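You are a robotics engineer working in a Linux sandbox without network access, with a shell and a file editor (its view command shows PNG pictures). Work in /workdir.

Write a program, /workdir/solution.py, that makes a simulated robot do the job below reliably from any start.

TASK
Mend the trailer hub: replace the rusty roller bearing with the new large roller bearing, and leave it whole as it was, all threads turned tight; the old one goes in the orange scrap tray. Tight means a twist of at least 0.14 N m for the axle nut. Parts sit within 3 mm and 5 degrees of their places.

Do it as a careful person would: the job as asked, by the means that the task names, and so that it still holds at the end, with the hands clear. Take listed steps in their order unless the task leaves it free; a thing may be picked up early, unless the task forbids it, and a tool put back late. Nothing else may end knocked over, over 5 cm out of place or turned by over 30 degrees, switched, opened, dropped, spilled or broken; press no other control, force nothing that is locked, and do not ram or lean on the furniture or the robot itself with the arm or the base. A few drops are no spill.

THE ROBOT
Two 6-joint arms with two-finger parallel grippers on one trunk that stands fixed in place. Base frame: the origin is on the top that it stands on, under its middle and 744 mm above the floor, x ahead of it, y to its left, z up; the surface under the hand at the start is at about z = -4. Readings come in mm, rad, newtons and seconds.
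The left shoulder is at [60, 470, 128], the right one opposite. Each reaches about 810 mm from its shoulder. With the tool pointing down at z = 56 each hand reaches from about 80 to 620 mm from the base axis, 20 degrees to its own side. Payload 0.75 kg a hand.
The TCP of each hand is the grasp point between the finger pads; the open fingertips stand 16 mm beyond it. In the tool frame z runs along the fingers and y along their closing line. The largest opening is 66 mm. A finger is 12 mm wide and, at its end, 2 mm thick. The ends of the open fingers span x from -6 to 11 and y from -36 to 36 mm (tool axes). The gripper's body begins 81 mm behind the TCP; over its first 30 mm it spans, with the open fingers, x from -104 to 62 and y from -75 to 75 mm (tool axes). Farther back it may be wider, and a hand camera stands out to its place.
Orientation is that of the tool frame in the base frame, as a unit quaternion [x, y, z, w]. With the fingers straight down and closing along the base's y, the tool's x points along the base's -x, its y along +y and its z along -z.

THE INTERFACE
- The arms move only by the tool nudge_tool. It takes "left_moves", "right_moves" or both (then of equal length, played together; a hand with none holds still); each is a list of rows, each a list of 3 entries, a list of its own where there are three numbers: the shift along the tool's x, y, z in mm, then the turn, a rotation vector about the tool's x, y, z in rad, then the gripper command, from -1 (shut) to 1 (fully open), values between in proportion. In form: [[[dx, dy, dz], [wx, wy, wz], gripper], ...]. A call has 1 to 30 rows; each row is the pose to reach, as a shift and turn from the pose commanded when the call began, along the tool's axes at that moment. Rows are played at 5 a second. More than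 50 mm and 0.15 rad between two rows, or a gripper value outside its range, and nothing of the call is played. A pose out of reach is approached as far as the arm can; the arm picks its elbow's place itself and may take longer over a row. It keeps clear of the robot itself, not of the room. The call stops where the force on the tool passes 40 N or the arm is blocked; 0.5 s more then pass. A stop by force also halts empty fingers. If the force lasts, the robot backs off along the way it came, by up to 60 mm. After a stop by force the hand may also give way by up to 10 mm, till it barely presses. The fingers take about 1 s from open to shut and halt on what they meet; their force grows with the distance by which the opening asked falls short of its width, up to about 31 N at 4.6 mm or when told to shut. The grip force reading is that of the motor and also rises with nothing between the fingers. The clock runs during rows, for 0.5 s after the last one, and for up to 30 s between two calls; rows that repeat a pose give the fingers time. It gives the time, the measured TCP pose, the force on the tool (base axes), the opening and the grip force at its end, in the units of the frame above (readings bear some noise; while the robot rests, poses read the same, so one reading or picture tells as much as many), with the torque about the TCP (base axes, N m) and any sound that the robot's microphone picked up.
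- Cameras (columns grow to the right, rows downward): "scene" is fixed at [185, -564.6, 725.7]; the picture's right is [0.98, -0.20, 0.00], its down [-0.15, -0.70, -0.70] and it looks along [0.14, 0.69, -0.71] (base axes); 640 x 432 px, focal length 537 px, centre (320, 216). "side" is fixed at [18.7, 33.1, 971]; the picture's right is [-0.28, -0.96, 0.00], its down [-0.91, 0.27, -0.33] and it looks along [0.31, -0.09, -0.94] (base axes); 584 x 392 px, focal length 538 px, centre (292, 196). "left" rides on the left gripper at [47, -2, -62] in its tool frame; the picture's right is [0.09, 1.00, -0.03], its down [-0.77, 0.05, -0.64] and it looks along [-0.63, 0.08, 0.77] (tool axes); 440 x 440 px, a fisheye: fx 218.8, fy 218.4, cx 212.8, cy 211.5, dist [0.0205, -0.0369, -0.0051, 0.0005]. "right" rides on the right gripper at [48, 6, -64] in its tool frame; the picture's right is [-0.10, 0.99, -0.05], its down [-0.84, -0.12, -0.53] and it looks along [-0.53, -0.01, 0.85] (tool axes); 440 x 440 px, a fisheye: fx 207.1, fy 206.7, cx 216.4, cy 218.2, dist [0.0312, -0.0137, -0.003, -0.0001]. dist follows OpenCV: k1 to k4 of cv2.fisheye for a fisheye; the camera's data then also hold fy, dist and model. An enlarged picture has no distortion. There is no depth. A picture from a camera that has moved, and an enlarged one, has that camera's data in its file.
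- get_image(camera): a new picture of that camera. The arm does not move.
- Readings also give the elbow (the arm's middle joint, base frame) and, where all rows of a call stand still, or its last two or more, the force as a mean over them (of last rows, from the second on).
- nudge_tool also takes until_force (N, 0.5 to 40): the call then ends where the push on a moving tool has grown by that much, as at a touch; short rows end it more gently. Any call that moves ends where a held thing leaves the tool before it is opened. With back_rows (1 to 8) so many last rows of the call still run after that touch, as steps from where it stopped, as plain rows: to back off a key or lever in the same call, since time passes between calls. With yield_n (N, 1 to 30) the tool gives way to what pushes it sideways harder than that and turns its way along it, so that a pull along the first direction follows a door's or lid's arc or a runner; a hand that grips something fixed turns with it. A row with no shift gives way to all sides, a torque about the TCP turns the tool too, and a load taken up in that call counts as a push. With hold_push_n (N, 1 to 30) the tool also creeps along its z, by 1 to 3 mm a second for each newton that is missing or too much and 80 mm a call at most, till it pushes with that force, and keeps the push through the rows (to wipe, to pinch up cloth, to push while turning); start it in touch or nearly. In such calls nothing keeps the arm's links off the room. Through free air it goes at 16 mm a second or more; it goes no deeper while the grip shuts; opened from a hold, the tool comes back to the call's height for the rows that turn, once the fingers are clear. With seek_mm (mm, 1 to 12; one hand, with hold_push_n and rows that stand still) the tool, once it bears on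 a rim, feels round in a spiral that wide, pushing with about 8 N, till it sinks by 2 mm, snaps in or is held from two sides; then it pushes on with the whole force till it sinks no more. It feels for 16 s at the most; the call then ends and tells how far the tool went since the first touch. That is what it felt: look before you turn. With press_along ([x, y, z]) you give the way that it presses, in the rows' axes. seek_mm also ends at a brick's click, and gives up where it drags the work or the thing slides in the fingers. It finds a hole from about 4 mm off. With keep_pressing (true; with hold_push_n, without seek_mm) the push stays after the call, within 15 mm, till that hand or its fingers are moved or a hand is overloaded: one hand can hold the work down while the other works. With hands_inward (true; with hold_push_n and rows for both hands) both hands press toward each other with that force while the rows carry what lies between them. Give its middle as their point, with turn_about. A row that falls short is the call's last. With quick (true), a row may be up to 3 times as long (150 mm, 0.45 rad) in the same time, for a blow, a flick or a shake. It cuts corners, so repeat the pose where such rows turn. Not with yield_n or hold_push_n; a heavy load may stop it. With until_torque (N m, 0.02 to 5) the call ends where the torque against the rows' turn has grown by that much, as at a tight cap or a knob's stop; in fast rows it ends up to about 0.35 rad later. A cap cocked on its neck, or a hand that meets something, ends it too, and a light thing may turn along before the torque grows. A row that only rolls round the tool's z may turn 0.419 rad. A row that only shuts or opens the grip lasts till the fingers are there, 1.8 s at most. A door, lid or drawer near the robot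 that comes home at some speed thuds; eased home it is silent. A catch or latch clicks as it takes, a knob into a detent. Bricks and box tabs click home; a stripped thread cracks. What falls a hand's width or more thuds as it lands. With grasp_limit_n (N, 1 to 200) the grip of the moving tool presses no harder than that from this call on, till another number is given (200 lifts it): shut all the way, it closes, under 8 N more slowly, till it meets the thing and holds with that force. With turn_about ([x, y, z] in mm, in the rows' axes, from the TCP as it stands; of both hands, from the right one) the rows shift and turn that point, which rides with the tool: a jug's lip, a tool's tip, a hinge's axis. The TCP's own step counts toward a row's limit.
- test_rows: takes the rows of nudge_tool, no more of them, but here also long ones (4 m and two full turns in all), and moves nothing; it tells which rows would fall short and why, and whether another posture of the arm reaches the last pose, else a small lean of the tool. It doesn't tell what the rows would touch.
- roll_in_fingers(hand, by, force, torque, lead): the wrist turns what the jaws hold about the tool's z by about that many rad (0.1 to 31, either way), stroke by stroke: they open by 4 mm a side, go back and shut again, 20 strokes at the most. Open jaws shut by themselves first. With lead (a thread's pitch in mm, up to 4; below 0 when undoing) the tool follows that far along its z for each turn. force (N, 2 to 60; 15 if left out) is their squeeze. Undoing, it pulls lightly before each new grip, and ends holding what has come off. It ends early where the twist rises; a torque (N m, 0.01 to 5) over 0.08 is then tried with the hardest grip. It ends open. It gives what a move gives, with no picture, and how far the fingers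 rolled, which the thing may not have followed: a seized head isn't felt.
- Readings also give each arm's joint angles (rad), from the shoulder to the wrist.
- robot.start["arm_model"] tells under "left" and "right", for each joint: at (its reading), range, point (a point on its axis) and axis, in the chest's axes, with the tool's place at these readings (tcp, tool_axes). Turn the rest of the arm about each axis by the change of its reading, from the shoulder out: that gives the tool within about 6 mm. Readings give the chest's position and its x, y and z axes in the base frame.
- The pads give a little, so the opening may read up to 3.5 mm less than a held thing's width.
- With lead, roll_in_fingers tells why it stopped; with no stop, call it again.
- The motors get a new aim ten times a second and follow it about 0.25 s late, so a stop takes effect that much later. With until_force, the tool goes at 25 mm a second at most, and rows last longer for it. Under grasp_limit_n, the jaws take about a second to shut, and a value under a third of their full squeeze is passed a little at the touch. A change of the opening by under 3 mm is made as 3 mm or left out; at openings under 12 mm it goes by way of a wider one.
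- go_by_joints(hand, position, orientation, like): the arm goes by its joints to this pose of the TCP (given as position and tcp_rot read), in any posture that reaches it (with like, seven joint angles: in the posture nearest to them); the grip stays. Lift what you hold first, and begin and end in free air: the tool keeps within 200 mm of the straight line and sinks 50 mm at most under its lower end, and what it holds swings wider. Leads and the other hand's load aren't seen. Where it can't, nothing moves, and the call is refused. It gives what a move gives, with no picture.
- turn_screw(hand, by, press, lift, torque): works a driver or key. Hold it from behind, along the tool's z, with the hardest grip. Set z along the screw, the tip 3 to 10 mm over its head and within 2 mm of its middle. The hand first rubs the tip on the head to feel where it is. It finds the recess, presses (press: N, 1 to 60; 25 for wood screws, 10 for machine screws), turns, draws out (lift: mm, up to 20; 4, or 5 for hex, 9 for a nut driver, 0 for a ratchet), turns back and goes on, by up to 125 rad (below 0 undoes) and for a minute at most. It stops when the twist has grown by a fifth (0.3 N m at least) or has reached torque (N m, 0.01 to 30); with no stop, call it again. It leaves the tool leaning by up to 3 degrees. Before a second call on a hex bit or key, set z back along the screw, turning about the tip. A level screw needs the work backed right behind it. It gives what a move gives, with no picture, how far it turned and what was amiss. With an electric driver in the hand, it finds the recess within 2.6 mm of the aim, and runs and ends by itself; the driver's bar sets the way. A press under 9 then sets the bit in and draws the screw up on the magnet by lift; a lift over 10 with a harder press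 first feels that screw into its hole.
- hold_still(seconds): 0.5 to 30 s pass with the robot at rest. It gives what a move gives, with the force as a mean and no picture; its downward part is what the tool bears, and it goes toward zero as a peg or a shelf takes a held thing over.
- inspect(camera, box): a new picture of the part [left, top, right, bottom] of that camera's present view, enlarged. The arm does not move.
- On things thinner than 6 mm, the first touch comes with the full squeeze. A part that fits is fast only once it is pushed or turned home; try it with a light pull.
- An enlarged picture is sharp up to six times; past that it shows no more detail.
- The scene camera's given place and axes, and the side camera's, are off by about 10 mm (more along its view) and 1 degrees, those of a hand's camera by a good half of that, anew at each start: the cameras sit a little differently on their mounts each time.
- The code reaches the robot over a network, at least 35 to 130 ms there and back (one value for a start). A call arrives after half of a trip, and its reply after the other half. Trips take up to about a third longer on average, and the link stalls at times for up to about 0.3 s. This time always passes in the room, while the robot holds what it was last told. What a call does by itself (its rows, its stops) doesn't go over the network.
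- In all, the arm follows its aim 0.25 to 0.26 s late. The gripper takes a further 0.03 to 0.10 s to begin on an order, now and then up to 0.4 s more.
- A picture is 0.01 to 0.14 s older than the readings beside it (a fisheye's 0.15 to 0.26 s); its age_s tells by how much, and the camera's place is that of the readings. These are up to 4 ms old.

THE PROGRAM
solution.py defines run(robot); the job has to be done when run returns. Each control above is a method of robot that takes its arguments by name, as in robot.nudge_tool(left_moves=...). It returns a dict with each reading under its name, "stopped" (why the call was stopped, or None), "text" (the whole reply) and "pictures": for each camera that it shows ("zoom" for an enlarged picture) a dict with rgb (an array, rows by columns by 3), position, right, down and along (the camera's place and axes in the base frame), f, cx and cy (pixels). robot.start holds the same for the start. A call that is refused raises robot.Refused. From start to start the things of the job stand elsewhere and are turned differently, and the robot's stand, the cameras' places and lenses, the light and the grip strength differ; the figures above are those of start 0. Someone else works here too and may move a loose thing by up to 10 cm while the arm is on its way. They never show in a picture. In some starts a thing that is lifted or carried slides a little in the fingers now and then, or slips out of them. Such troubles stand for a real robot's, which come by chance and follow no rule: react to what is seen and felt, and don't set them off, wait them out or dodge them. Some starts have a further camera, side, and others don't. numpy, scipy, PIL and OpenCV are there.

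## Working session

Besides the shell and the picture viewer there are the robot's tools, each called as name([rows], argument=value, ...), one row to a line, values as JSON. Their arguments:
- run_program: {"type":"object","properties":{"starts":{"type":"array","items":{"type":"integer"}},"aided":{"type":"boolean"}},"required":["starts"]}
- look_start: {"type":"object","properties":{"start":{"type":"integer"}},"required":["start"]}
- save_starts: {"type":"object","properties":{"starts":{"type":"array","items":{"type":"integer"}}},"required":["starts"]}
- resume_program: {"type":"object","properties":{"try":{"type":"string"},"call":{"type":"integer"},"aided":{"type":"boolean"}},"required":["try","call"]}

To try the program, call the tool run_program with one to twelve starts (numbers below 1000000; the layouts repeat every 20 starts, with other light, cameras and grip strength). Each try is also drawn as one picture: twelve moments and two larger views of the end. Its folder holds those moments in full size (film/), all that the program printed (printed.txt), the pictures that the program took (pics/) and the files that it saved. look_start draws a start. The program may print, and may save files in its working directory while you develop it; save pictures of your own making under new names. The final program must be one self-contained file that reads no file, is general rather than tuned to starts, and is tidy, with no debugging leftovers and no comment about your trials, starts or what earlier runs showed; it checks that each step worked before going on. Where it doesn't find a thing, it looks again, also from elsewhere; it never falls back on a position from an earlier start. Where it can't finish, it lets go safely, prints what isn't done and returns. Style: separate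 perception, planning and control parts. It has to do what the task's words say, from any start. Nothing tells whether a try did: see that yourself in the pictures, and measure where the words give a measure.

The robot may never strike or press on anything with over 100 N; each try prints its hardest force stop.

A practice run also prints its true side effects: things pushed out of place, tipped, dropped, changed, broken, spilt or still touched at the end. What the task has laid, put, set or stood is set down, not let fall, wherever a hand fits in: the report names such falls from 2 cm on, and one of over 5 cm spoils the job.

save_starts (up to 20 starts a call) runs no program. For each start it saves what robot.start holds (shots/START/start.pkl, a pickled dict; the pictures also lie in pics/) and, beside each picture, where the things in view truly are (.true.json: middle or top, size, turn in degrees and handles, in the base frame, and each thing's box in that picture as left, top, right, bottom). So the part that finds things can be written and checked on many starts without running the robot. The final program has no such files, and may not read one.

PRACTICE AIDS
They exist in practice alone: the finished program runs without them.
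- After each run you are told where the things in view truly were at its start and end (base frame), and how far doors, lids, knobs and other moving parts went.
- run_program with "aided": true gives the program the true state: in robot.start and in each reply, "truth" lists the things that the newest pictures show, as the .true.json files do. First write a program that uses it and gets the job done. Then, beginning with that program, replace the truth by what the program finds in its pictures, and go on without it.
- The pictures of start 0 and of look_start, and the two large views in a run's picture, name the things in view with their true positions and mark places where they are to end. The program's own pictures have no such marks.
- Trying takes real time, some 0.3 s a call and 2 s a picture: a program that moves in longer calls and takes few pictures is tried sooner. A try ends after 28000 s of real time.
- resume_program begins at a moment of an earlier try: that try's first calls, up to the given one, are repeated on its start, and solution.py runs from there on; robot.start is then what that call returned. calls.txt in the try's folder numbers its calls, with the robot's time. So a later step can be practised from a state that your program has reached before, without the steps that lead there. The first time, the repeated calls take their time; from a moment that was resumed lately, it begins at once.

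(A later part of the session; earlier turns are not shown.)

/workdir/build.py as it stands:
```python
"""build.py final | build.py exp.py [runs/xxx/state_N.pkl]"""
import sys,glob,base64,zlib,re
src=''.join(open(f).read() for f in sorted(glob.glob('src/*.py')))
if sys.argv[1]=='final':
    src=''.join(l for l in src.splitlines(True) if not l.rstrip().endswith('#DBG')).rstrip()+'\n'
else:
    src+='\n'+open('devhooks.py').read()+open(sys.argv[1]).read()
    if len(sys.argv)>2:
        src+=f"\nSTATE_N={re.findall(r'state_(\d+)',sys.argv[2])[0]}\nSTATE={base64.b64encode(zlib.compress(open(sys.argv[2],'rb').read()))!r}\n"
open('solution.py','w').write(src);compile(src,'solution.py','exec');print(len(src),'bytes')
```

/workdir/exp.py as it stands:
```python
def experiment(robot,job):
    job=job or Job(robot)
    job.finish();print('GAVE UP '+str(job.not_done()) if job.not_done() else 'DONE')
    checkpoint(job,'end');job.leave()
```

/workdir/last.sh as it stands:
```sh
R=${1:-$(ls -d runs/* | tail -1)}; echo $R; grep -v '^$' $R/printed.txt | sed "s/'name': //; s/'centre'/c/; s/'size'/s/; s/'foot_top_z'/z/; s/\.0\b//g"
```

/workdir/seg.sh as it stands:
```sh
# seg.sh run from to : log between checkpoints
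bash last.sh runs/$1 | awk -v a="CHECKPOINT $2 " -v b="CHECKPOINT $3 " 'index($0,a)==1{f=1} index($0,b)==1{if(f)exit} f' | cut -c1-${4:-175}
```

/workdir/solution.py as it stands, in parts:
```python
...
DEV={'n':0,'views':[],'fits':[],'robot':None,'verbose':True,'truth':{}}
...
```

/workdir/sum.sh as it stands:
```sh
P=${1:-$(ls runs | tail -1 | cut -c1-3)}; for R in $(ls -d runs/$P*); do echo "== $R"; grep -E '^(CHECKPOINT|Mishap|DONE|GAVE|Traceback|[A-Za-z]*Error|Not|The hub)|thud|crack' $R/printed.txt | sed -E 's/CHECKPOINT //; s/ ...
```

run_program(starts=[163,164,165,166,167,168,169,180], aided=true)

```text
start 163: the program ran to its end; ended at 1030 s after 583 calls; force stops 0; side effects: none; picture: runs/066_start163/film.png
truly, at the start (base frame, mm): large roller bearing middle [226.0, -174.0, 7.0], turned -15.0 degrees; trailer hub middle [332.0, -76.0, 71.0], turned -94.0 degrees; dust cap middle [332.0, -76.0, 118.0], turned -94.0 degrees; scrap top [312.0, 167.0, 3.0], turned -109.0 degrees; trailer hub leaflet middle [511.0, -171.0, 124.0], turned -88.0 degrees; orange scrap tray middle [312.0, 167.0, 13.0], turned -109.0 degrees; orange blade fuse middle [295.0, -464.0, 24.0], turned -90.0 degrees; blue blade fuse middle [339.0, -465.0, 24.0], turned -90.0 degrees; green blade fuse middle [250.0, -464.0, 24.0], turned -90.0 degrees; orange blade fuse middle [206.0, -464.0, 24.0], turned -90.0 degrees; fuse stand middle [272.0, -496.0, 9.0], turned -90.0 degrees
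truly, at the end (base frame, mm): large roller bearing middle [332.0, -77.0, 47.0], turned -20.0 degrees; trailer hub middle [331.0, -77.0, 71.0], turned -94.0 degrees; dust cap middle [332.0, -76.0, 118.0], turned -78.0 degrees; rusty roller bearing middle [312.0, 168.0, 11.0], turned -94.0 degrees; scrap top [312.0, 167.0, 3.0], turned -109.0 degrees; green blade fuse middle [250.0, -464.0, 24.0], turned -90.0 degrees; orange blade fuse middle [206.0, -464.0, 24.0], turned -90.0 degrees; orange blade fuse middle [295.0, -464.0, 24.0], turned -90.0 degrees; blue blade fuse middle [339.0, -465.0, 24.0], turned -90.0 degrees; yellow blade fuse middle [250.0, -527.0, 24.0], turned -90.0 degrees; fuse stand middle [272.0, -496.0, 9.0], turned -90.0 degrees; green blade fuse middle [205.0, -527.0, 24.0], turned -90.0 degrees; red blade fuse middle [294.0, -527.0, 24.0], turned -90.0 degrees; yellow blade fuse middle [339.0, -527.0, 24.0], turned -90.0 degrees; orange scrap tray middle [312.0, 167.0, 13.0], turned -109.0 degrees; trailer hub leaflet middle [511.0, -171.0, 124.0], turned -88.0 degrees

start 164: the program ran to its end; ended at 1139 s after 654 calls; force stops 0; side effects: none; picture: runs/066_start164/film.png
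truly, at the start (base frame, mm): large roller bearing middle [408.0, -185.0, 8.0], turned 11.0 degrees; trailer hub middle [332.0, 28.0, 68.0], turned -91.0 degrees; dust cap middle [332.0, 28.0, 113.0], turned -91.0 degrees; scrap top [380.0, 231.0, 4.0], turned -91.0 degrees; orange scrap tray middle [380.0, 231.0, 15.0], turned -91.0 degrees; trailer hub leaflet middle [550.0, -51.0, 130.0], turned -89.0 degrees; orange blade fuse middle [252.0, -303.0, 26.0], turned -107.0 degrees; green blade fuse middle [296.0, -317.0, 26.0], turned -107.0 degrees; orange blade fuse middle [340.0, -330.0, 26.0], turned -107.0 degrees; blue blade fuse middle [385.0, -344.0, 26.0], turned -107.0 degrees; green blade fuse middle [233.0, -366.0, 26.0], turned -107.0 degrees; fuse stand middle [309.0, -355.0, 10.0], turned -107.0 degrees; yellow blade fuse middle [277.0, -379.0, 26.0], turned -107.0 degrees; red blade fuse middle [322.0, -393.0, 26.0], turned -107.0 degrees; yellow blade fuse middle [366.0, -406.0, 26.0], turned -107.0 degrees
truly, at the end (base frame, mm): trailer hub middle [331.0, 29.0, 68.0], turned -90.0 degrees; dust cap middle [332.0, 28.0, 113.0], turned -92.0 degrees; rusty roller bearing middle [380.0, 230.0, 12.0], turned -55.0 degrees; scrap top [380.0, 231.0, 4.0], turned -91.0 degrees; green blade fuse middle [233.0, -366.0, 26.0], turned -107.0 degrees; yellow blade fuse middle [277.0, -379.0, 26.0], turned -107.0 degrees; orange blade fuse middle [252.0, -303.0, 26.0], turned -107.0 degrees; green blade fuse middle [296.0, -317.0, 26.0], turned -107.0 degrees; red blade fuse middle [322.0, -393.0, 26.0], turned -107.0 degrees; orange blade fuse middle [340.0, -330.0, 26.0], turned -107.0 degrees; fuse stand middle [309.0, -355.0, 10.0], turned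 -107.0 degrees; yellow blade fuse middle [366.0, -406.0, 26.0], turned -107.0 degrees; blue blade fuse middle [385.0, -344.0, 26.0], turned -107.0 degrees; orange scrap tray middle [380.0, 231.0, 15.0], turned -91.0 degrees; fuse block leaflet middle [551.0, -592.0, 130.0], turned -81.0 degrees

start 165: the program ran to its end; ended at 1131 s after 672 calls; force stops 0; side effects: none; picture: runs/066_start165/film.png
truly, at the start (base frame, mm): large roller bearing middle [241.0, -108.0, 6.0], turned 22.0 degrees; trailer hub middle [341.0, -11.0, 69.0], turned -87.0 degrees; dust cap middle [341.0, -11.0, 116.0], turned -87.0 degrees; scrap top [327.0, 224.0, 2.0], turned -55.0 degrees; orange scrap tray middle [327.0, 224.0, 12.0], turned -55.0 degrees; trailer hub leaflet middle [576.0, 71.0, 121.0], turned -80.0 degrees; orange blade fuse middle [265.0, -361.0, 21.0], turned -132.0 degrees; green blade fuse middle [296.0, -389.0, 21.0], turned -132.0 degrees; green blade fuse middle [226.0, -405.0, 21.0], turned -132.0 degrees; orange blade fuse middle [327.0, -417.0, 21.0], turned -132.0 degrees; yellow blade fuse middle [257.0, -433.0, 21.0], turned -132.0 degrees; fuse stand middle [292.0, -425.0, 7.0], turned -132.0 degrees; blue blade fuse middle [358.0, -444.0, 21.0], turned -132.0 degrees; red blade fuse middle [288.0, -460.0, 21.0], turned -132.0 degrees
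truly, at the end (base frame, mm): large roller bearing middle [341.0, -11.0, 45.0], turned 12.0 degrees; trailer hub middle [341.0, -12.0, 69.0], turned -90.0 degrees; dust cap middle [341.0, -11.0, 116.0], turned -116.0 degrees; rusty roller bearing middle [327.0, 224.0, 10.0], turned 74.0 degrees; scrap top [327.0, 224.0, 2.0], turned -55.0 degrees; orange blade fuse middle [265.0, -361.0, 21.0], turned -132.0 degrees; green blade fuse middle [226.0, -405.0, 21.0], turned -132.0 degrees; green blade fuse middle [296.0, -389.0, 21.0], turned -132.0 degrees; yellow blade fuse middle [257.0, -433.0, 21.0], turned -132.0 degrees; orange blade fuse middle [327.0, -417.0, 21.0], turned -132.0 degrees; red blade fuse middle [288.0, -460.0, 21.0], turned -132.0 degrees; fuse stand middle [292.0, -425.0, 7.0], turned -132.0 degrees; blue blade fuse middle [358.0, -444.0, 21.0], turned -132.0 degrees; yellow blade fuse middle [319.0, -488.0, 21.0], turned -132.0 degrees; orange scrap tray middle [327.0, 224.0, 12.0], turned -55.0 degrees

start 166: the program ran to its end; ended at 1060 s after 643 calls; force stops 0; side effects: none; picture: runs/066_start166/film.png
truly, at the start (base frame, mm): large roller bearing middle [417.0, -128.0, 6.0], turned 87.0 degrees; trailer hub middle [369.0, 106.0, 65.0], turned -97.0 degrees; dust cap middle [369.0, 106.0, 109.0], turned -97.0 degrees; scrap top [349.0, 326.0, 1.0], turned -112.0 degrees; orange scrap tray middle [349.0, 326.0, 12.0], turned -112.0 degrees; orange blade fuse middle [271.0, -303.0, 22.0], turned -93.0 degrees; blue blade fuse middle [315.0, -305.0, 22.0], turned -93.0 degrees; green blade fuse middle [227.0, -300.0, 22.0], turned -93.0 degrees; orange blade fuse middle [183.0, -298.0, 22.0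], turned -93.0 degrees; trailer hub leaflet middle [622.0, 126.0, 127.0], turned -98.0 degrees; fuse stand middle [248.0, -333.0, 8.0], turned -93.0 degrees; red blade fuse middle [268.0, -365.0, 22.0], turned -93.0 degrees; yellow blade fuse middle [312.0, -367.0, 22.0], turned -93.0 degrees; yellow blade fuse middle [224.0, -363.0, 22.0], turned -93.0 degrees; green blade fuse middle [180.0, -361.0, 22.0], turned -93.0 degrees
truly, at the end (base frame, mm): trailer hub middle [369.0, 106.0, 65.0], turned -96.0 degrees; dust cap middle [369.0, 106.0, 109.0], turned -91.0 degrees; rusty roller bearing middle [347.0, 327.0, 9.0], turned -73.0 degrees; scrap top [349.0, 326.0, 1.0], turned -112.0 degrees; red blade fuse middle [268.0, -365.0, 22.0], turned -93.0 degrees; yellow blade fuse middle [224.0, -363.0, 22.0], turned -93.0 degrees; yellow blade fuse middle [312.0, -367.0, 22.0], turned -93.0 degrees; orange blade fuse middle [271.0, -303.0, 22.0], turned -93.0 degrees; green blade fuse middle [227.0, -300.0, 22.0], turned -93.0 degrees; green blade fuse middle [180.0, -361.0, 22.0], turned -93.0 degrees; blue blade fuse middle [315.0, -305.0, 22.0], turned -93.0 degrees; orange blade fuse middle [183.0, -298.0, 22.0], turned -93.0 degrees; fuse stand middle [248.0, -333.0, 8.0], turned -93.0 degrees; orange scrap tray middle [349.0, 326.0, 12.0], turned -112.0 degrees; fuse block leaflet middle [503.0, -605.0, 127.0], turned -107.0 degrees

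start 167: the program ran to its end; ended at 1084 s after 589 calls; force stops 0; side effects: none; picture: runs/066_start167/film.png
truly, at the start (base frame, mm): large roller bearing middle [245.0, -210.0, 5.0], turned 31.0 degrees; trailer hub middle [329.0, -68.0, 66.0], turned -88.0 degrees; dust cap middle [329.0, -68.0, 111.0], turned -88.0 degrees; scrap top [300.0, 138.0, 1.0], turned -68.0 degrees; orange scrap tray middle [300.0, 138.0, 12.0], turned -68.0 degrees; trailer hub leaflet middle [530.0, -129.0, 127.0], turned -89.0 degrees; blue blade fuse middle [350.0, -506.0, 21.0], turned -84.0 degrees; orange blade fuse middle [308.0, -510.0, 21.0], turned -84.0 degrees; green blade fuse middle [266.0, -515.0, 21.0], turned -84.0 degrees; orange blade fuse middle [224.0, -520.0, 21.0], turned -84.0 degrees; fuse stand middle [290.0, -542.0, 7.0], turned -84.0 degrees
truly, at the end (base frame, mm): large roller bearing middle [330.0, -67.0, 43.0], turned 33.0 degrees; trailer hub middle [330.0, -67.0, 66.0], turned -88.0 degrees; dust cap middle [329.0, -68.0, 111.0], turned -80.0 degrees; rusty roller bearing middle [299.0, 136.0, 9.0], turned 81.0 degrees; scrap top [300.0, 138.0, 1.0], turned -68.0 degrees; green blade fuse middle [266.0, -515.0, 21.0], turned -84.0 degrees; orange blade fuse middle [308.0, -510.0, 21.0], turned -84.0 degrees; orange blade fuse middle [224.0, -520.0, 21.0], turned -84.0 degrees; blue blade fuse middle [350.0, -506.0, 21.0], turned -84.0 degrees; fuse stand middle [290.0, -542.0, 7.0], turned -84.0 degrees; yellow blade fuse middle [273.0, -574.0, 21.0], turned -84.0 degrees; red blade fuse middle [315.0, -570.0, 21.0], turned -84.0 degrees; green blade fuse middle [230.0, -579.0, 21.0], turned -84.0 degrees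; yellow blade fuse middle [357.0, -565.0, 21.0], turned -84.0 degrees; orange scrap tray middle [300.0, 138.0, 12.0], turned -68.0 degrees; trailer hub leaflet middle [530.0, -129.0, 127.0], turned -89.0 degrees

start 168: the program ran to its end; ended at 1125 s after 634 calls; force stops 0; side effects: none; picture: runs/066_start168/film.png
truly, at the start (base frame, mm): large roller bearing middle [224.0, -212.0, 7.0], turned 179.0 degrees; trailer hub middle [293.0, -76.0, 68.0], turned -89.0 degrees; dust cap middle [293.0, -76.0, 113.0], turned -89.0 degrees; scrap top [295.0, 209.0, 3.0], turned -79.0 degrees; trailer hub leaflet middle [520.0, 11.0, 128.0], turned -88.0 degrees; orange scrap tray middle [295.0, 209.0, 13.0], turned -79.0 degrees; green blade fuse middle [318.0, -515.0, 23.0], turned -86.0 degrees; orange blade fuse middle [360.0, -512.0, 23.0], turned -86.0 degrees; orange blade fuse middle [275.0, -518.0, 23.0], turned -86.0 degrees; blue blade fuse middle [403.0, -509.0, 23.0], turned -86.0 degrees; fuse stand middle [341.0, -544.0, 8.0], turned -86.0 degrees
truly, at the end (base frame, mm): large roller bearing middle [293.0, -76.0, 45.0], turned -180.0 degrees; trailer hub middle [293.0, -76.0, 68.0], turned -89.0 degrees; dust cap middle [293.0, -76.0, 113.0], turned -94.0 degrees; rusty roller bearing middle [296.0, 209.0, 11.0], turned 20.0 degrees; scrap top [295.0, 209.0, 3.0], turned -79.0 degrees; orange blade fuse middle [275.0, -518.0, 23.0], turned -86.0 degrees; green blade fuse middle [318.0, -515.0, 23.0], turned -86.0 degrees; orange blade fuse middle [360.0, -512.0, 23.0], turned -86.0 degrees; orange scrap tray middle [295.0, 209.0, 13.0], turned -79.0 degrees; blue blade fuse middle [403.0, -509.0, 23.0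], turned -86.0 degrees; green blade fuse middle [279.0, -579.0, 23.0], turned -86.0 degrees; fuse stand middle [341.0, -544.0, 8.0], turned -86.0 degrees; yellow blade fuse middle [322.0, -576.0, 23.0], turned -86.0 degrees; red blade fuse middle [365.0, -572.0, 23.0], turned -86.0 degrees; yellow blade fuse middle [408.0, -569.0, 23.0], turned -86.0 degrees

start 169: the program ran to its end; ended at 1141 s after 667 calls; force stops 0; side effects: none; picture: runs/066_start169/film.png
truly, at the start (base frame, mm): large roller bearing middle [278.0, -151.0, 5.0], turned 171.0 degrees; trailer hub middle [333.0, 20.0, 66.0], turned -90.0 degrees; dust cap middle [333.0, 20.0, 112.0], turned -90.0 degrees; scrap top [297.0, 215.0, 1.0], turned -112.0 degrees; orange scrap tray middle [297.0, 215.0, 12.0], turned -112.0 degrees; trailer hub leaflet middle [535.0, -73.0, 128.0], turned -87.0 degrees; blue blade fuse middle [313.0, -364.0, 21.0], turned -70.0 degrees; orange blade fuse middle [273.0, -379.0, 21.0], turned -70.0 degrees; green blade fuse middle [233.0, -394.0, 21.0], turned -70.0 degrees; orange blade fuse middle [192.0, -409.0, 21.0], turned -70.0 degrees; yellow blade fuse middle [334.0, -420.0, 21.0], turned -70.0 degrees; fuse stand middle [263.0, -415.0, 6.0], turned -70.0 degrees; red blade fuse middle [294.0, -435.0, 21.0], turned -70.0 degrees; yellow blade fuse middle [254.0, -451.0, 21.0], turned -70.0 degrees; green blade fuse middle [213.0, -466.0, 21.0], turned -70.0 degrees
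truly, at the end (base frame, mm): large roller bearing middle [333.0, 20.0, 43.0], turned 111.0 degrees; trailer hub middle [332.0, 21.0, 66.0], turned -89.0 degrees; dust cap middle [333.0, 20.0, 112.0], turned -90.0 degrees; rusty roller bearing middle [297.0, 216.0, 9.0], turned -61.0 degrees; scrap top [297.0, 215.0, 1.0], turned -112.0 degrees; orange blade fuse middle [273.0, -379.0, 21.0], turned -70.0 degrees; green blade fuse middle [233.0, -394.0, 21.0], turned -70.0 degrees; blue blade fuse middle [313.0, -364.0, 21.0], turned -70.0 degrees; orange blade fuse middle [192.0, -409.0, 21.0], turned -70.0 degrees; red blade fuse middle [294.0, -435.0, 21.0], turned -70.0 degrees; yellow blade fuse middle [254.0, -451.0, 21.0], turned -70.0 degrees; yellow blade fuse middle [334.0, -420.0, 21.0], turned -70.0 degrees; green blade fuse middle [213.0, -466.0, 21.0], turned -70.0 degrees; fuse stand middle [263.0, -415.0, 6.0], turned -70.0 degrees; orange scrap tray middle [297.0, 215.0, 12.0], turned -112.0 degrees; trailer hub leaflet middle [535.0, -73.0, 128.0], turned -87.0 degrees

start 180: the program ran to its end; ended at 1137 s after 629 calls; force stops 1, the hardest at 40 N; side effects: none; picture: runs/066_start180/film.png
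truly, at the start (base frame, mm): large roller bearing middle [280.0, -205.0, 4.0], turned 168.0 degrees; trailer hub middle [348.0, -7.0, 67.0], turned -84.0 degrees; dust cap middle [348.0, -7.0, 114.0], turned -84.0 degrees; scrap top [368.0, 259.0, 0.0], turned -74.0 degrees; orange scrap tray middle [368.0, 259.0, 10.0], turned -74.0 degrees; orange blade fuse middle [319.0, -362.0, 19.0], turned -135.0 degrees; trailer hub leaflet middle [585.0, 35.0, 127.0], turned -82.0 degrees; green blade fuse middle [349.0, -392.0, 19.0], turned -135.0 degrees; green blade fuse middle [278.0, -404.0, 19.0], turned -135.0 degrees; orange blade fuse middle [379.0, -421.0, 19.0], turned -135.0 degrees; yellow blade fuse middle [308.0, -434.0, 19.0], turned -135.0 degrees; fuse stand middle [343.0, -428.0, 5.0], turned -135.0 degrees; blue blade fuse middle [409.0, -451.0, 19.0], turned -135.0 degrees; red blade fuse middle [338.0, -463.0, 19.0], turned -135.0 degrees; yellow blade fuse middle [367.0, -493.0, 19.0], turned -135.0 degrees
truly, at the end (base frame, mm): large roller bearing middle [348.0, -7.0, 43.0], turned -166.0 degrees; trailer hub middle [348.0, -7.0, 67.0], turned -85.0 degrees; dust cap middle [348.0, -7.0, 114.0], turned -80.0 degrees; rusty roller bearing middle [369.0, 260.0, 8.0], turned 5.0 degrees; scrap top [368.0, 259.0, 0.0], turned -74.0 degrees; green blade fuse middle [278.0, -404.0, 19.0], turned -135.0 degrees; orange blade fuse middle [319.0, -362.0, 19.0], turned -135.0 degrees; yellow blade fuse middle [308.0, -434.0, 19.0], turned -135.0 degrees; green blade fuse middle [349.0, -392.0, 19.0], turned -135.0 degrees; red blade fuse middle [338.0, -463.0, 19.0], turned -135.0 degrees; orange blade fuse middle [379.0, -421.0, 19.0], turned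 -135.0 degrees; fuse stand middle [343.0, -428.0, 5.0], turned -135.0 degrees; yellow blade fuse middle [367.0, -493.0, 19.0], turned -135.0 degrees; blue blade fuse middle [409.0, -451.0, 19.0], turned -135.0 degrees; orange scrap tray middle [368.0, 259.0, 10.0], turned -74.0 degrees
```

```bash
cd /workdir && bash sum.sh 066
```

```text
== runs/066_start163
77 find new;83 - cap;150 - nut;241 - hub;269 - rusty;329 + new;377 + hub;429 + nut;539 + cap;577 check_tray rusty;DONE;582 end;
== runs/066_start164
77 find new;85 - cap;123 - nut;222 - hub;251 - rusty;288 + new;!new slipped;303 find new;312 + new;394 + hub;459 + nut;591 + cap;649 check_tray rusty;DONE;653 end;
== runs/066_start165
77 find new;83 - cap;118 - nut;217 - hub;250 - rusty;!rusty gone;287 find rusty;315 scrap rusty;346 + new;409 + hub;492 + nut;615 + cap;666 check_tray rusty;DONE;671 end;
== runs/066_start166
77 find new;85 - cap;134 - nut;243 - hub;271 - rusty;303 + new;368 + hub;435 + nut;581 + cap;638 check_tray rusty;DONE;642 end;
== runs/066_start167
77 find new;83 - cap;121 - nut;220 - hub;249 - rusty;311 + new;359 + hub;411 + nut;539 + cap;583 check_tray rusty;DONE;588 end;
== runs/066_start168
77 find new;83 - cap;128 - nut;229 - hub;256 - rusty;325 + new;372 + hub;439 + nut;573 + cap;628 check_tray rusty;DONE;633 end;
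== runs/066_start169
77 find new;85 - cap;129 - nut;246 - hub;278 - rusty;316 + new;408 + hub;472 + nut;616 + cap;662 check_tray rusty;DONE;666 end;
== runs/066_start180
77 find new;84 - cap;114 - nut;236 - hub;263 - rusty;330 + new;371 + hub;444 + nut;576 + cap;623 check_tray rusty;DONE;628 end;
```

```bash
cd /workdir && bash seg.sh 066_start165 250 315 150 | grep -E "TRUTH|Mishap|SEE" | head -12; grep -B3 -A2 "'stopped'" runs/066_start180/printed.txt | grep -B3 -A2 -i "force on\|40" | grep -A2 -B3 "N" | cut -c1-190 | head -14; python3 build.py final; awk 'length>112' solution.py; grep -c "DBG\|DEV" solution.py; python3 -m pyflakes solution.py 2>&1 | head -5; head -30 solution.py; cp solution.py final_067.py; cp -r src src_bak_067
```

```text
   SEE#31 rusty bearing c=[342.9 -10.9] z=36.5 h=47 t=0.8 d=[ 0.   0.4 -0. ] sup=0.88 paint=0.89  0.1s
   SEE#32 rusty bearing c=[342.8 -11. ] z=36 h=49 t=0.8 d=[-0.1  0.3 -0.5] sup=0.85 paint=0.92  0.1s
   TRUTH rusty [165,-8] z[39,57] y-18 t1
   SEE#33 rusty bearing c=[165.9  -8.2] z=39.2 h=119 t=0.6 d=[-0.  -0.3 -0.3] sup=0.94 paint=0.96  0.1s
   TRUTH rusty [167,-8] z[-2,15] y-18 t0
   SEE#34 rusty bearing c=[167.8  -8.2] z=-3.1 h=113 t=0.9 d=[ 0.3 -0.7  0.1] sup=0.92 paint=0.96  0.1s
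   TRUTH rusty [179,55] z[-2,15] y-10 t0
   SEE#35 rusty bearing c=[185.1  -3.4] z=-2.7 h=113 t=0 d=[17.2  4.8  0.1] sup=0.04 paint=0.00 UNSURE 0.1s
Mishap: the rusty bearing is not where it was.
   SEE#36 rusty bearing c=[185.8  -3.7] z=-7.6 h=140 t=66.6 d=[18.   4.6 10.6] sup=0.38 paint=0.02 UNSURE 1.9s
   SEE#37 rusty bearing c=[182.6   8.2] z=6.4 h=29 t=90 d=[14.8 16.4  9.2] sup=0.12 paint=0.23 UNSURE 1.6s
   SEE#38 rusty bearing c=[184.2   6.8] z=3 h=-105 t=103.8 d=[16.4 15.   5.1] sup=0.09 paint=0.25 UNSURE 1.8s
     trim 5 miss [ 0.1 -0.2 -0.4]
  [216] 416 r nu2 tip=[348.6  -5.9 124.5] ax=[ 0.  -0.1] y=-2.61 F=[ 5  6 11] Tz=0.0 w=22.5 
  [217] 423 r nu30 tip=[348.5  -5.4 127.6] ax=[-0.   0.4] y=1.32 F=[-2 -2 -3] Tz=0.0 w=22.4 
  [218] 425 r nu11 tip=[348.5  -5.2 126.3] ax=[-0.2  0.1] y=1.93 F=[-2 -3 -2] Tz=0.02 w=22.4 {'stopped': 'the force on the tool passed its limit at 40 N (the readings are from '}
  [220] 427 r nu2 tip=[349.5  -4.  147.9] ax=[1.1 2.4] y=1.93 F=[ 3  6 -1] Tz=0.01 w=22.4 
  [221] 429 r nu4 tip=[348.8  -5.1 156.3] ax=[1.  1.4] y=1.92 F=[-6 -9 -5] Tz=-0.01 w=22.4 
102614 bytes
0
python3.13: No module named pyflakes
"""Replace the rusty bearing of a trailer hub with two arms and their hand cameras.

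The arms first calibrate themselves on the room. Then the dust cap, the axle nut and the
hub (with the small bearing and the washer riding on it) come off and are set aside, the
rusty bearing goes to the scrap tray, and everything goes back on over the new bearing.
Lengths are in mm, angles in rad, forces in N and torques in N m.
"""

import collections
import contextlib
import functools
import itertools
import re
from dataclasses import dataclass, field

import cv2
import numpy as np
from scipy.spatial import KDTree
from scipy.spatial.transform import Rotation

# =============================================================================
# Geometry and kinematics
# =============================================================================

UP = np.array([0.0, 0.0, 1.0])
HANDS = ("left", "right")
SIDE = {"left": 1.0, "right": -1.0}
FULL_OPENING = 66.0
FINGERTIP = 16.4  # how far the fingertips stand beyond the TCP
PAD_MIDDLE = 3.4  # where the fingertips' middle lies along the tool's x
```

run_program(starts=[10,11,12,13,14,15,16,17,18,19])

```text
start 10: the program ran to its end; ended at 970 s after 547 calls; force stops 0; side effects: none; picture: runs/067_start10/film.png
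truly, at the start (base frame, mm): large roller bearing middle [434.0, -149.0, 7.0], turned -91.0 degrees; trailer hub middle [337.0, 49.0, 66.0], turned -84.0 degrees; dust cap middle [337.0, 49.0, 111.0], turned -84.0 degrees; scrap top [368.0, 206.0, 2.0], turned -62.0 degrees; orange scrap tray middle [368.0, 206.0, 13.0], turned -62.0 degrees; trailer hub leaflet middle [579.0, 23.0, 123.0], turned -82.0 degrees; green blade fuse middle [361.0, -342.0, 23.0], turned -70.0 degrees; orange blade fuse middle [402.0, -327.0, 23.0], turned -70.0 degrees; orange blade fuse middle [321.0, -356.0, 23.0], turned -70.0 degrees; blue blade fuse middle [442.0, -313.0, 23.0], turned -70.0 degrees; fuse stand middle [392.0, -363.0, 8.0], turned -70.0 degrees; yellow blade fuse middle [382.0, -399.0, 23.0], turned -70.0 degrees; red blade fuse middle [422.0, -384.0, 23.0], turned -70.0 degrees; green blade fuse middle [341.0, -413.0, 23.0], turned -70.0 degrees; yellow blade fuse middle [462.0, -370.0, 23.0], turned -70.0 degrees
truly, at the end (base frame, mm): trailer hub middle [337.0, 48.0, 66.0], turned -84.0 degrees; dust cap middle [337.0, 49.0, 111.0], turned -82.0 degrees; rusty roller bearing middle [368.0, 207.0, 10.0], turned 1.0 degrees; scrap top [368.0, 206.0, 2.0], turned -62.0 degrees; orange blade fuse middle [321.0, -356.0, 23.0], turned -70.0 degrees; green blade fuse middle [341.0, -413.0, 23.0], turned -70.0 degrees; green blade fuse middle [361.0, -342.0, 23.0], turned -70.0 degrees; yellow blade fuse middle [382.0, -399.0, 23.0], turned -70.0 degrees; orange blade fuse middle [402.0, -327.0, 23.0], turned -70.0 degrees; fuse stand middle [392.0, -363.0, 8.0], turned -70.0 degrees; red blade fuse middle [422.0, -384.0, 23.0], turned -70.0 degrees; blue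 blade fuse middle [442.0, -313.0, 23.0], turned -70.0 degrees; yellow blade fuse middle [462.0, -370.0, 23.0], turned -70.0 degrees; orange scrap tray middle [368.0, 206.0, 13.0], turned -62.0 degrees
The axle nut holds against 0.35 N m.
The hub is mended.

start 11: the program ran to its end; ended at 1048 s after 629 calls; force stops 0; side effects: none; picture: runs/067_start11/film.png
truly, at the start (base frame, mm): large roller bearing middle [255.0, -27.0, 1.0], turned 163.0 degrees; trailer hub middle [330.0, -73.0, 62.0], turned -95.0 degrees; dust cap middle [330.0, -73.0, 107.0], turned -95.0 degrees; scrap top [300.0, 141.0, -4.0], turned -78.0 degrees; orange scrap tray middle [300.0, 141.0, 7.0], turned -78.0 degrees; orange blade fuse middle [255.0, -383.0, 16.0], turned -125.0 degrees; trailer hub leaflet middle [581.0, -47.0, 122.0], turned -93.0 degrees; green blade fuse middle [290.0, -408.0, 16.0], turned -125.0 degrees; orange blade fuse middle [325.0, -432.0, 16.0], turned -125.0 degrees; green blade fuse middle [220.0, -433.0, 16.0], turned -125.0 degrees; blue blade fuse middle [360.0, -457.0, 16.0], turned -125.0 degrees; yellow blade fuse middle [255.0, -457.0, 16.0], turned -125.0 degrees; fuse stand middle [290.0, -445.0, 2.0], turned -125.0 degrees; red blade fuse middle [290.0, -482.0, 16.0], turned -125.0 degrees; yellow blade fuse middle [325.0, -506.0, 16.0], turned -125.0 degrees
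truly, at the end (base frame, mm): large roller bearing middle [331.0, -73.0, 39.0], turned 70.0 degrees; trailer hub middle [331.0, -73.0, 62.0], turned -93.0 degrees; dust cap middle [330.0, -73.0, 107.0], turned -66.0 degrees; rusty roller bearing middle [302.0, 138.0, 4.0], turned -127.0 degrees; scrap top [300.0, 141.0, -4.0], turned -78.0 degrees; orange blade fuse middle [255.0, -383.0, 16.0], turned -125.0 degrees; green blade fuse middle [290.0, -408.0, 16.0], turned -125.0 degrees; green blade fuse middle [220.0, -433.0, 16.0], turned -125.0 degrees; yellow blade fuse middle [255.0, -457.0, 16.0], turned -125.0 degrees; orange blade fuse middle [325.0, -432.0, 16.0], turned -125.0 degrees; red blade fuse middle [290.0, -482.0, 16.0], turned -125.0 degrees; fuse stand middle [290.0, -445.0, 2.0], turned -125.0 degrees; blue blade fuse middle [360.0, -457.0, 16.0], turned -125.0 degrees; yellow blade fuse middle [325.0, -506.0, 16.0], turned -125.0 degrees; orange scrap tray middle [300.0, 141.0, 7.0], turned -78.0 degrees
The axle nut holds against 0.34 N m.
The hub is mended.

start 12: the program ran to its end; ended at 1107 s after 613 calls; force stops 0; side effects: none; picture: runs/067_start12/film.png
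truly, at the start (base frame, mm): large roller bearing middle [421.0, -10.0, -1.0], turned -26.0 degrees; trailer hub middle [335.0, 74.0, 62.0], turned -95.0 degrees; dust cap middle [335.0, 74.0, 108.0], turned -95.0 degrees; scrap top [337.0, 257.0, -6.0], turned -73.0 degrees; orange scrap tray middle [337.0, 257.0, 5.0], turned -73.0 degrees; trailer hub leaflet middle [593.0, 125.0, 116.0], turned -95.0 degrees; orange blade fuse middle [234.0, -285.0, 14.0], turned -148.0 degrees; green blade fuse middle [257.0, -321.0, 14.0], turned -148.0 degrees; green blade fuse middle [184.0, -316.0, 14.0], turned -148.0 degrees; orange blade fuse middle [279.0, -357.0, 14.0], turned -148.0 degrees; yellow blade fuse middle [206.0, -352.0, 14.0], turned -148.0 degrees; fuse stand middle [243.0, -354.0, 0.0], turned -148.0 degrees; blue blade fuse middle [301.0, -392.0, 14.0], turned -148.0 degrees; red blade fuse middle [228.0, -388.0, 14.0], turned -148.0 degrees
truly, at the end (base frame, mm): large roller bearing middle [334.0, 74.0, 38.0], turned -36.0 degrees; trailer hub middle [334.0, 74.0, 62.0], turned -96.0 degrees; dust cap middle [335.0, 74.0, 108.0], turned -100.0 degrees; rusty roller bearing middle [336.0, 256.0, 2.0], turned -27.0 degrees; scrap top [337.0, 257.0, -6.0], turned -73.0 degrees; orange blade fuse middle [279.0, -357.0, 14.0], turned -148.0 degrees; red blade fuse middle [228.0, -388.0, 14.0], turned -148.0 degrees; green blade fuse middle [257.0, -321.0, 14.0], turned -148.0 degrees; blue blade fuse middle [301.0, -392.0, 14.0], turned -148.0 degrees; yellow blade fuse middle [206.0, -352.0, 14.0], turned -148.0 degrees; yellow blade fuse middle [251.0, -424.0, 14.0], turned -148.0 degrees; orange blade fuse middle [234.0, -285.0, 14.0],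 turned -148.0 degrees; green blade fuse middle [184.0, -316.0, 14.0], turned -148.0 degrees; fuse stand middle [243.0, -354.0, 0.0], turned -148.0 degrees; orange scrap tray middle [337.0, 257.0, 5.0], turned -73.0 degrees; fuse block leaflet middle [486.0, -566.0, 116.0], turned -94.0 degrees
The axle nut holds against 0.30 N m.
The hub is mended.

start 13: the program ran to its end; ended at 1065 s after 618 calls; force stops 0; side effects: none; picture: runs/067_start13/film.png
truly, at the start (base frame, mm): large roller bearing middle [362.0, -61.0, 0.0], turned 95.0 degrees; trailer hub middle [336.0, 38.0, 64.0], turned -94.0 degrees; dust cap middle [336.0, 38.0, 111.0], turned -94.0 degrees; scrap top [300.0, 290.0, -4.0], turned -86.0 degrees; orange scrap tray middle [300.0, 290.0, 6.0], turned -86.0 degrees; trailer hub leaflet middle [574.0, -2.0, 119.0], turned -95.0 degrees; blue blade fuse middle [296.0, -339.0, 15.0], turned -53.0 degrees; orange blade fuse middle [263.0, -364.0, 15.0], turned -53.0 degrees; yellow blade fuse middle [331.0, -385.0, 15.0], turned -53.0 degrees; green blade fuse middle [231.0, -389.0, 15.0], turned -53.0 degrees; red blade fuse middle [298.0, -410.0, 15.0], turned -53.0 degrees; fuse stand middle [264.0, -400.0, 1.0], turned -53.0 degrees
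truly, at the end (base frame, mm): large roller bearing middle [336.0, 37.0, 40.0], turned 154.0 degrees; trailer hub middle [336.0, 38.0, 64.0], turned -94.0 degrees; dust cap middle [336.0, 38.0, 111.0], turned 127.0 degrees; rusty roller bearing middle [301.0, 290.0, 4.0], turned -38.0 degrees; scrap top [300.0, 290.0, -4.0], turned -86.0 degrees; orange blade fuse middle [263.0, -364.0, 15.0], turned -53.0 degrees; green blade fuse middle [231.0, -389.0, 15.0], turned -53.0 degrees; blue blade fuse middle [296.0, -339.0, 15.0], turned -53.0 degrees; red blade fuse middle [298.0, -410.0, 15.0], turned -53.0 degrees; yellow blade fuse middle [265.0, -435.0, 15.0], turned -53.0 degrees; orange blade fuse middle [198.0, -414.0, 15.0], turned -53.0 degrees; yellow blade fuse middle [331.0, -385.0, 15.0], turned -53.0 degrees; green blade fuse middle [233.0, -460.0, 15.0], turned -53.0 degrees; fuse stand middle [264.0, -400.0, 1.0], turned -53.0 degrees; orange scrap tray middle [300.0, 290.0, 6.0], turned -86.0 degrees; fuse block leaflet middle [499.0, -629.0, 119.0], turned -108.0 degrees
The axle nut holds against 0.30 N m.
The hub is mended.

start 14: the program ran to its end; ended at 1076 s after 639 calls; force stops 0; side effects: none; picture: runs/067_start14/film.png
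truly, at the start (base frame, mm): large roller bearing middle [221.0, -147.0, 1.0], turned 7.0 degrees; trailer hub middle [333.0, -53.0, 65.0], turned -92.0 degrees; dust cap middle [333.0, -53.0, 113.0], turned -92.0 degrees; scrap top [357.0, 222.0, -4.0], turned -96.0 degrees; orange scrap tray middle [357.0, 222.0, 7.0], turned -96.0 degrees; trailer hub leaflet middle [562.0, -128.0, 122.0], turned -91.0 degrees; orange blade fuse middle [291.0, -458.0, 18.0], turned -96.0 degrees; green blade fuse middle [245.0, -453.0, 18.0], turned -96.0 degrees; blue blade fuse middle [336.0, -462.0, 18.0], turned -96.0 degrees; orange blade fuse middle [200.0, -449.0, 18.0], turned -96.0 degrees; fuse stand middle [265.0, -488.0, 2.0], turned -96.0 degrees; red blade fuse middle [284.0, -522.0, 18.0], turned -96.0 degrees; yellow blade fuse middle [239.0, -517.0, 18.0], turned -96.0 degrees; yellow blade fuse middle [330.0, -526.0, 18.0], turned -96.0 degrees; green blade fuse middle [194.0, -513.0, 18.0], turned -96.0 degrees
truly, at the end (base frame, mm): large roller bearing middle [333.0, -53.0, 40.0], turned 12.0 degrees; trailer hub middle [334.0, -53.0, 65.0], turned -92.0 degrees; dust cap middle [333.0, -53.0, 113.0], turned -92.0 degrees; rusty roller bearing middle [357.0, 223.0, 4.0], turned -101.0 degrees; scrap top [357.0, 222.0, -4.0], turned -96.0 degrees; green blade fuse middle [245.0, -453.0, 18.0], turned -96.0 degrees; orange blade fuse middle [291.0, -458.0, 18.0], turned -96.0 degrees; orange blade fuse middle [200.0, -449.0, 18.0], turned -96.0 degrees; blue blade fuse middle [336.0, -462.0, 18.0], turned -96.0 degrees; yellow blade fuse middle [239.0, -517.0, 18.0], turned -96.0 degrees; fuse stand middle [265.0, -488.0, 2.0], turned -96.0 degrees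; red blade fuse middle [284.0, -522.0, 18.0], turned -96.0 degrees; green blade fuse middle [194.0, -513.0, 18.0], turned -96.0 degrees; yellow blade fuse middle [330.0, -526.0, 18.0], turned -96.0 degrees; orange scrap tray middle [357.0, 222.0, 7.0], turned -96.0 degrees; trailer hub leaflet middle [562.0, -128.0, 122.0], turned -91.0 degrees
The axle nut holds against 0.36 N m.
The hub is mended.

start 15: the program ran to its end; ended at 1111 s after 616 calls; force stops 0; side effects: none; picture: runs/067_start15/film.png
truly, at the start (base frame, mm): large roller bearing middle [359.0, -95.0, 5.0], turned -155.0 degrees; trailer hub middle [322.0, 71.0, 66.0], turned -92.0 degrees; dust cap middle [322.0, 71.0, 110.0], turned -92.0 degrees; scrap top [261.0, 271.0, 1.0], turned -96.0 degrees; orange scrap tray middle [261.0, 271.0, 12.0], turned -96.0 degrees; green blade fuse middle [256.0, -406.0, 23.0], turned -43.0 degrees; yellow blade fuse middle [287.0, -373.0, 23.0], turned -43.0 degrees; red blade fuse middle [318.0, -339.0, 23.0], turned -43.0 degrees; orange blade fuse middle [209.0, -363.0, 23.0], turned -43.0 degrees; green blade fuse middle [240.0, -329.0, 23.0], turned -43.0 degrees; yellow blade fuse middle [349.0, -306.0, 23.0], turned -43.0 degrees; trailer hub leaflet middle [552.0, 132.0, 120.0], turned -90.0 degrees; orange blade fuse middle [271.0, -296.0, 23.0], turned -43.0 degrees; fuse stand middle [279.0, -334.0, 8.0], turned -43.0 degrees; fuse block leaflet middle [547.0, -541.0, 120.0], turned -97.0 degrees; blue blade fuse middle [301.0, -262.0, 23.0], turned -43.0 degrees
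truly, at the end (base frame, mm): large roller bearing middle [322.0, 71.0, 43.0], turned -72.0 degrees; trailer hub middle [322.0, 71.0, 66.0], turned -92.0 degrees; dust cap middle [322.0, 71.0, 110.0], turned -101.0 degrees; rusty roller bearing middle [262.0, 270.0, 9.0], turned -47.0 degrees; scrap top [261.0, 271.0, 1.0], turned -96.0 degrees; yellow blade fuse middle [287.0, -373.0, 23.0], turned -43.0 degrees; green blade fuse middle [256.0, -406.0, 23.0], turned -43.0 degrees; green blade fuse middle [240.0, -329.0, 23.0], turned -43.0 degrees; orange blade fuse middle [209.0, -363.0, 23.0], turned -43.0 degrees; red blade fuse middle [318.0, -339.0, 23.0], turned -43.0 degrees; orange blade fuse middle [271.0, -296.0, 23.0], turned -43.0 degrees; fuse stand middle [279.0, -334.0, 8.0], turned -43.0 degrees; yellow blade fuse middle [349.0, -306.0, 23.0], turned -43.0 degrees; blue blade fuse middle [301.0, -262.0, 23.0], turned -43.0 degrees; orange scrap tray middle [261.0, 271.0, 12.0], turned -96.0 degrees; fuse block leaflet middle [547.0, -541.0, 120.0], turned -97.0 degrees
The axle nut holds against 0.32 N m.
The hub is mended.

start 16: the program ran to its end; ended at 1047 s after 592 calls; force stops 0; side effects: none; picture: runs/067_start16/film.png
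truly, at the start (base frame, mm): large roller bearing middle [435.0, -147.0, 5.0], turned 122.0 degrees; trailer hub middle [346.0, -39.0, 66.0], turned -84.0 degrees; dust cap middle [346.0, -39.0, 112.0], turned -84.0 degrees; scrap top [273.0, 190.0, 1.0], turned -74.0 degrees; orange scrap tray middle [273.0, 190.0, 12.0], turned -74.0 degrees; trailer hub leaflet middle [595.0, -27.0, 120.0], turned -82.0 degrees; orange blade fuse middle [370.0, -462.0, 21.0], turned -85.0 degrees; green blade fuse middle [328.0, -466.0, 21.0], turned -85.0 degrees; blue blade fuse middle [412.0, -458.0, 21.0], turned -85.0 degrees; orange blade fuse middle [285.0, -469.0, 21.0], turned -85.0 degrees
truly, at the end (base frame, mm): large roller bearing middle [346.0, -39.0, 43.0], turned 127.0 degrees; trailer hub middle [346.0, -39.0, 67.0], turned -85.0 degrees; dust cap middle [346.0, -39.0, 112.0], turned -80.0 degrees; rusty roller bearing middle [274.0, 191.0, 9.0], turned -55.0 degrees; scrap top [273.0, 190.0, 1.0], turned -74.0 degrees; orange blade fuse middle [285.0, -469.0, 21.0], turned -85.0 degrees; green blade fuse middle [328.0, -466.0, 21.0], turned -85.0 degrees; orange blade fuse middle [370.0, -462.0, 21.0], turned -85.0 degrees; green blade fuse middle [291.0, -529.0, 21.0], turned -85.0 degrees; yellow blade fuse middle [333.0, -525.0, 21.0], turned -85.0 degrees; fuse stand middle [351.0, -493.0, 7.0], turned -85.0 degrees; blue blade fuse middle [412.0, -458.0, 21.0], turned -85.0 degrees; red blade fuse middle [375.0, -521.0, 21.0], turned -85.0 degrees; orange scrap tray middle [273.0, 190.0, 12.0], turned -74.0 degrees; yellow blade fuse middle [417.0, -517.0, 21.0], turned -85.0 degrees
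The axle nut holds against 0.32 N m.
The hub is mended.

start 17: the program ran to its end; ended at 1380 s after 756 calls; force stops 0; side effects: none; picture: runs/067_start17/film.png
truly, at the start (base frame, mm): large roller bearing middle [94.0, -93.0, 1.0], turned 123.0 degrees; trailer hub middle [304.0, 37.0, 62.0], turned -84.0 degrees; dust cap middle [304.0, 37.0, 106.0], turned -84.0 degrees; scrap top [236.0, 291.0, -3.0], turned -81.0 degrees; orange scrap tray middle [236.0, 291.0, 8.0], turned -81.0 degrees; green blade fuse middle [276.0, -391.0, 17.0], turned -74.0 degrees; yellow blade fuse middle [316.0, -380.0, 17.0], turned -74.0 degrees; red blade fuse middle [356.0, -369.0, 17.0], turned -74.0 degrees; orange blade fuse middle [260.0, -335.0, 17.0], turned -74.0 degrees; green blade fuse middle [300.0, -324.0, 17.0], turned -74.0 degrees; yellow blade fuse middle [396.0, -357.0, 17.0], turned -74.0 degrees; orange blade fuse middle [340.0, -312.0, 17.0], turned -74.0 degrees; fuse stand middle [328.0, -346.0, 3.0], turned -74.0 degrees; blue blade fuse middle [380.0, -301.0, 17.0], turned -74.0 degrees; fuse block leaflet middle [584.0, -550.0, 125.0], turned -93.0 degrees; trailer hub leaflet middle [545.0, -10.0, 125.0], turned -83.0 degrees
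truly, at the end (base frame, mm): large roller bearing middle [304.0, 37.0, 39.0], turned 104.0 degrees; trailer hub middle [304.0, 36.0, 62.0], turned -83.0 degrees; dust cap middle [304.0, 37.0, 106.0], turned -84.0 degrees; rusty roller bearing middle [237.0, 291.0, 5.0], turned -34.0 degrees; scrap top [236.0, 291.0, -3.0], turned -81.0 degrees; orange blade fuse middle [260.0, -335.0, 17.0], turned -74.0 degrees; green blade fuse middle [276.0, -391.0, 17.0], turned -74.0 degrees; green blade fuse middle [300.0, -324.0, 17.0], turned -74.0 degrees; yellow blade fuse middle [316.0, -380.0, 17.0], turned -74.0 degrees; orange blade fuse middle [340.0, -312.0, 17.0], turned -74.0 degrees; red blade fuse middle [356.0, -369.0, 17.0], turned -74.0 degrees; orange scrap tray middle [236.0, 291.0, 8.0], turned -81.0 degrees; fuse stand middle [328.0, -346.0, 3.0], turned -74.0 degrees; blue blade fuse middle [380.0, -301.0, 17.0], turned -74.0 degrees; yellow blade fuse middle [396.0, -357.0, 17.0], turned -74.0 degrees; fuse block leaflet middle [584.0, -550.0, 125.0], turned -93.0 degrees
The axle nut holds against 0.42 N m.
The hub is mended.

start 18: the program ran to its end; ended at 1095 s after 641 calls; force stops 0; side effects: none; picture: runs/067_start18/film.png
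truly, at the start (base frame, mm): large roller bearing middle [327.0, -160.0, 1.0], turned -140.0 degrees; trailer hub middle [306.0, -21.0, 63.0], turned -91.0 degrees; dust cap middle [306.0, -21.0, 109.0], turned -91.0 degrees; scrap top [301.0, 168.0, -3.0], turned -53.0 degrees; orange scrap tray middle [301.0, 168.0, 8.0], turned -53.0 degrees; trailer hub leaflet middle [528.0, -82.0, 121.0], turned -94.0 degrees; blue blade fuse middle [368.0, -384.0, 19.0], turned -84.0 degrees; orange blade fuse middle [322.0, -388.0, 19.0], turned -84.0 degrees; green blade fuse middle [276.0, -393.0, 19.0], turned -84.0 degrees; orange blade fuse middle [230.0, -397.0, 19.0], turned -84.0 degrees; fuse stand middle [303.0, -423.0, 4.0], turned -84.0 degrees; yellow blade fuse middle [375.0, -448.0, 19.0], turned -84.0 degrees; red blade fuse middle [329.0, -453.0, 19.0], turned -84.0 degrees; yellow blade fuse middle [283.0, -458.0, 19.0], turned -84.0 degrees; green blade fuse middle [237.0, -462.0, 19.0], turned -84.0 degrees
truly, at the end (base frame, mm): large roller bearing middle [306.0, -21.0, 40.0], turned -176.0 degrees; trailer hub middle [306.0, -22.0, 63.0], turned -91.0 degrees; dust cap middle [306.0, -21.0, 109.0], turned -90.0 degrees; rusty roller bearing middle [300.0, 168.0, 5.0], turned -104.0 degrees; scrap top [301.0, 168.0, -3.0], turned -53.0 degrees; green blade fuse middle [276.0, -393.0, 19.0], turned -84.0 degrees; orange blade fuse middle [230.0, -397.0, 19.0], turned -84.0 degrees; orange blade fuse middle [322.0, -388.0, 19.0], turned -84.0 degrees; yellow blade fuse middle [283.0, -458.0, 19.0], turned -84.0 degrees; green blade fuse middle [237.0, -462.0, 19.0], turned -84.0 degrees; red blade fuse middle [329.0, -453.0, 19.0], turned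 -84.0 degrees; blue blade fuse middle [368.0, -384.0, 19.0], turned -84.0 degrees; fuse stand middle [303.0, -423.0, 4.0], turned -84.0 degrees; yellow blade fuse middle [375.0, -448.0, 19.0], turned -84.0 degrees; orange scrap tray middle [301.0, 168.0, 8.0], turned -53.0 degrees; trailer hub leaflet middle [528.0, -82.0, 121.0], turned -94.0 degrees
Mishap: the new bearing is not where it was.
The axle nut holds against 0.29 N m.
The hub is mended.

start 19: the program ran to its end; ended at 1112 s after 604 calls; force stops 0; side effects: none; picture: runs/067_start19/film.png
truly, at the start (base frame, mm): large roller bearing middle [380.0, -231.0, 2.0], turned -174.0 degrees; trailer hub middle [328.0, -73.0, 65.0], turned -94.0 degrees; dust cap middle [328.0, -73.0, 112.0], turned -94.0 degrees; scrap top [369.0, 160.0, -3.0], turned -147.0 degrees; orange scrap tray middle [369.0, 160.0, 8.0], turned -147.0 degrees; trailer hub leaflet middle [560.0, -107.0, 121.0], turned -92.0 degrees; green blade fuse middle [252.0, -433.0, 19.0], turned -99.0 degrees; orange blade fuse middle [298.0, -440.0, 19.0], turned -99.0 degrees; orange blade fuse middle [206.0, -425.0, 19.0], turned -99.0 degrees; blue blade fuse middle [343.0, -448.0, 19.0], turned -99.0 degrees; fuse stand middle [269.0, -468.0, 4.0], turned -99.0 degrees; yellow blade fuse middle [241.0, -497.0, 19.0], turned -99.0 degrees; red blade fuse middle [287.0, -504.0, 19.0], turned -99.0 degrees; green blade fuse middle [196.0, -489.0, 19.0], turned -99.0 degrees; yellow blade fuse middle [332.0, -512.0, 19.0], turned -99.0 degrees
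truly, at the end (base frame, mm): large roller bearing middle [328.0, -74.0, 41.0], turned 159.0 degrees; trailer hub middle [327.0, -74.0, 65.0], turned -94.0 degrees; dust cap middle [328.0, -73.0, 112.0], turned -66.0 degrees; rusty roller bearing middle [370.0, 159.0, 6.0], turned -143.0 degrees; scrap top [369.0, 160.0, -3.0], turned -147.0 degrees; green blade fuse middle [252.0, -433.0, 19.0], turned -99.0 degrees; orange blade fuse middle [206.0, -425.0, 19.0], turned -99.0 degrees; orange blade fuse middle [298.0, -440.0, 19.0], turned -99.0 degrees; blue blade fuse middle [343.0, -448.0, 19.0], turned -99.0 degrees; yellow blade fuse middle [241.0, -497.0, 19.0], turned -99.0 degrees; green blade fuse middle [196.0, -489.0, 19.0], turned -99.0 degrees; red blade fuse middle [287.0, -504.0, 19.0], turned -99.0 degrees; fuse stand middle [269.0, -468.0, 4.0], turned -99.0 degrees; yellow blade fuse middle [332.0, -512.0, 19.0], turned -99.0 degrees; orange scrap tray middle [369.0, 160.0, 8.0], turned -147.0 degrees; trailer hub leaflet middle [560.0, -107.0, 121.0], turned -92.0 degrees
The axle nut holds against 0.31 N m.
The hub is mended.
```

```bash
cd /workdir && for R in runs/067*; do echo "== $R: $(cat $R/printed.txt | tr '\n' ' ' | cut -c1-900)"; done
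```

```text
== runs/067_start10: The axle nut holds against 0.35 N m. The hub is mended. 
== runs/067_start11: The axle nut holds against 0.34 N m. The hub is mended. 
== runs/067_start12: The axle nut holds against 0.30 N m. The hub is mended. 
== runs/067_start13: The axle nut holds against 0.30 N m. The hub is mended. 
== runs/067_start14: The axle nut holds against 0.36 N m. The hub is mended. 
== runs/067_start15: The axle nut holds against 0.32 N m. The hub is mended. 
== runs/067_start16: The axle nut holds against 0.32 N m. The hub is mended. 
== runs/067_start17: The axle nut holds against 0.42 N m. The hub is mended. 
== runs/067_start18: Mishap: the new bearing is not where it was. The axle nut holds against 0.29 N m. The hub is mended. 
== runs/067_start19: The axle nut holds against 0.31 N m. The hub is mended. 
```

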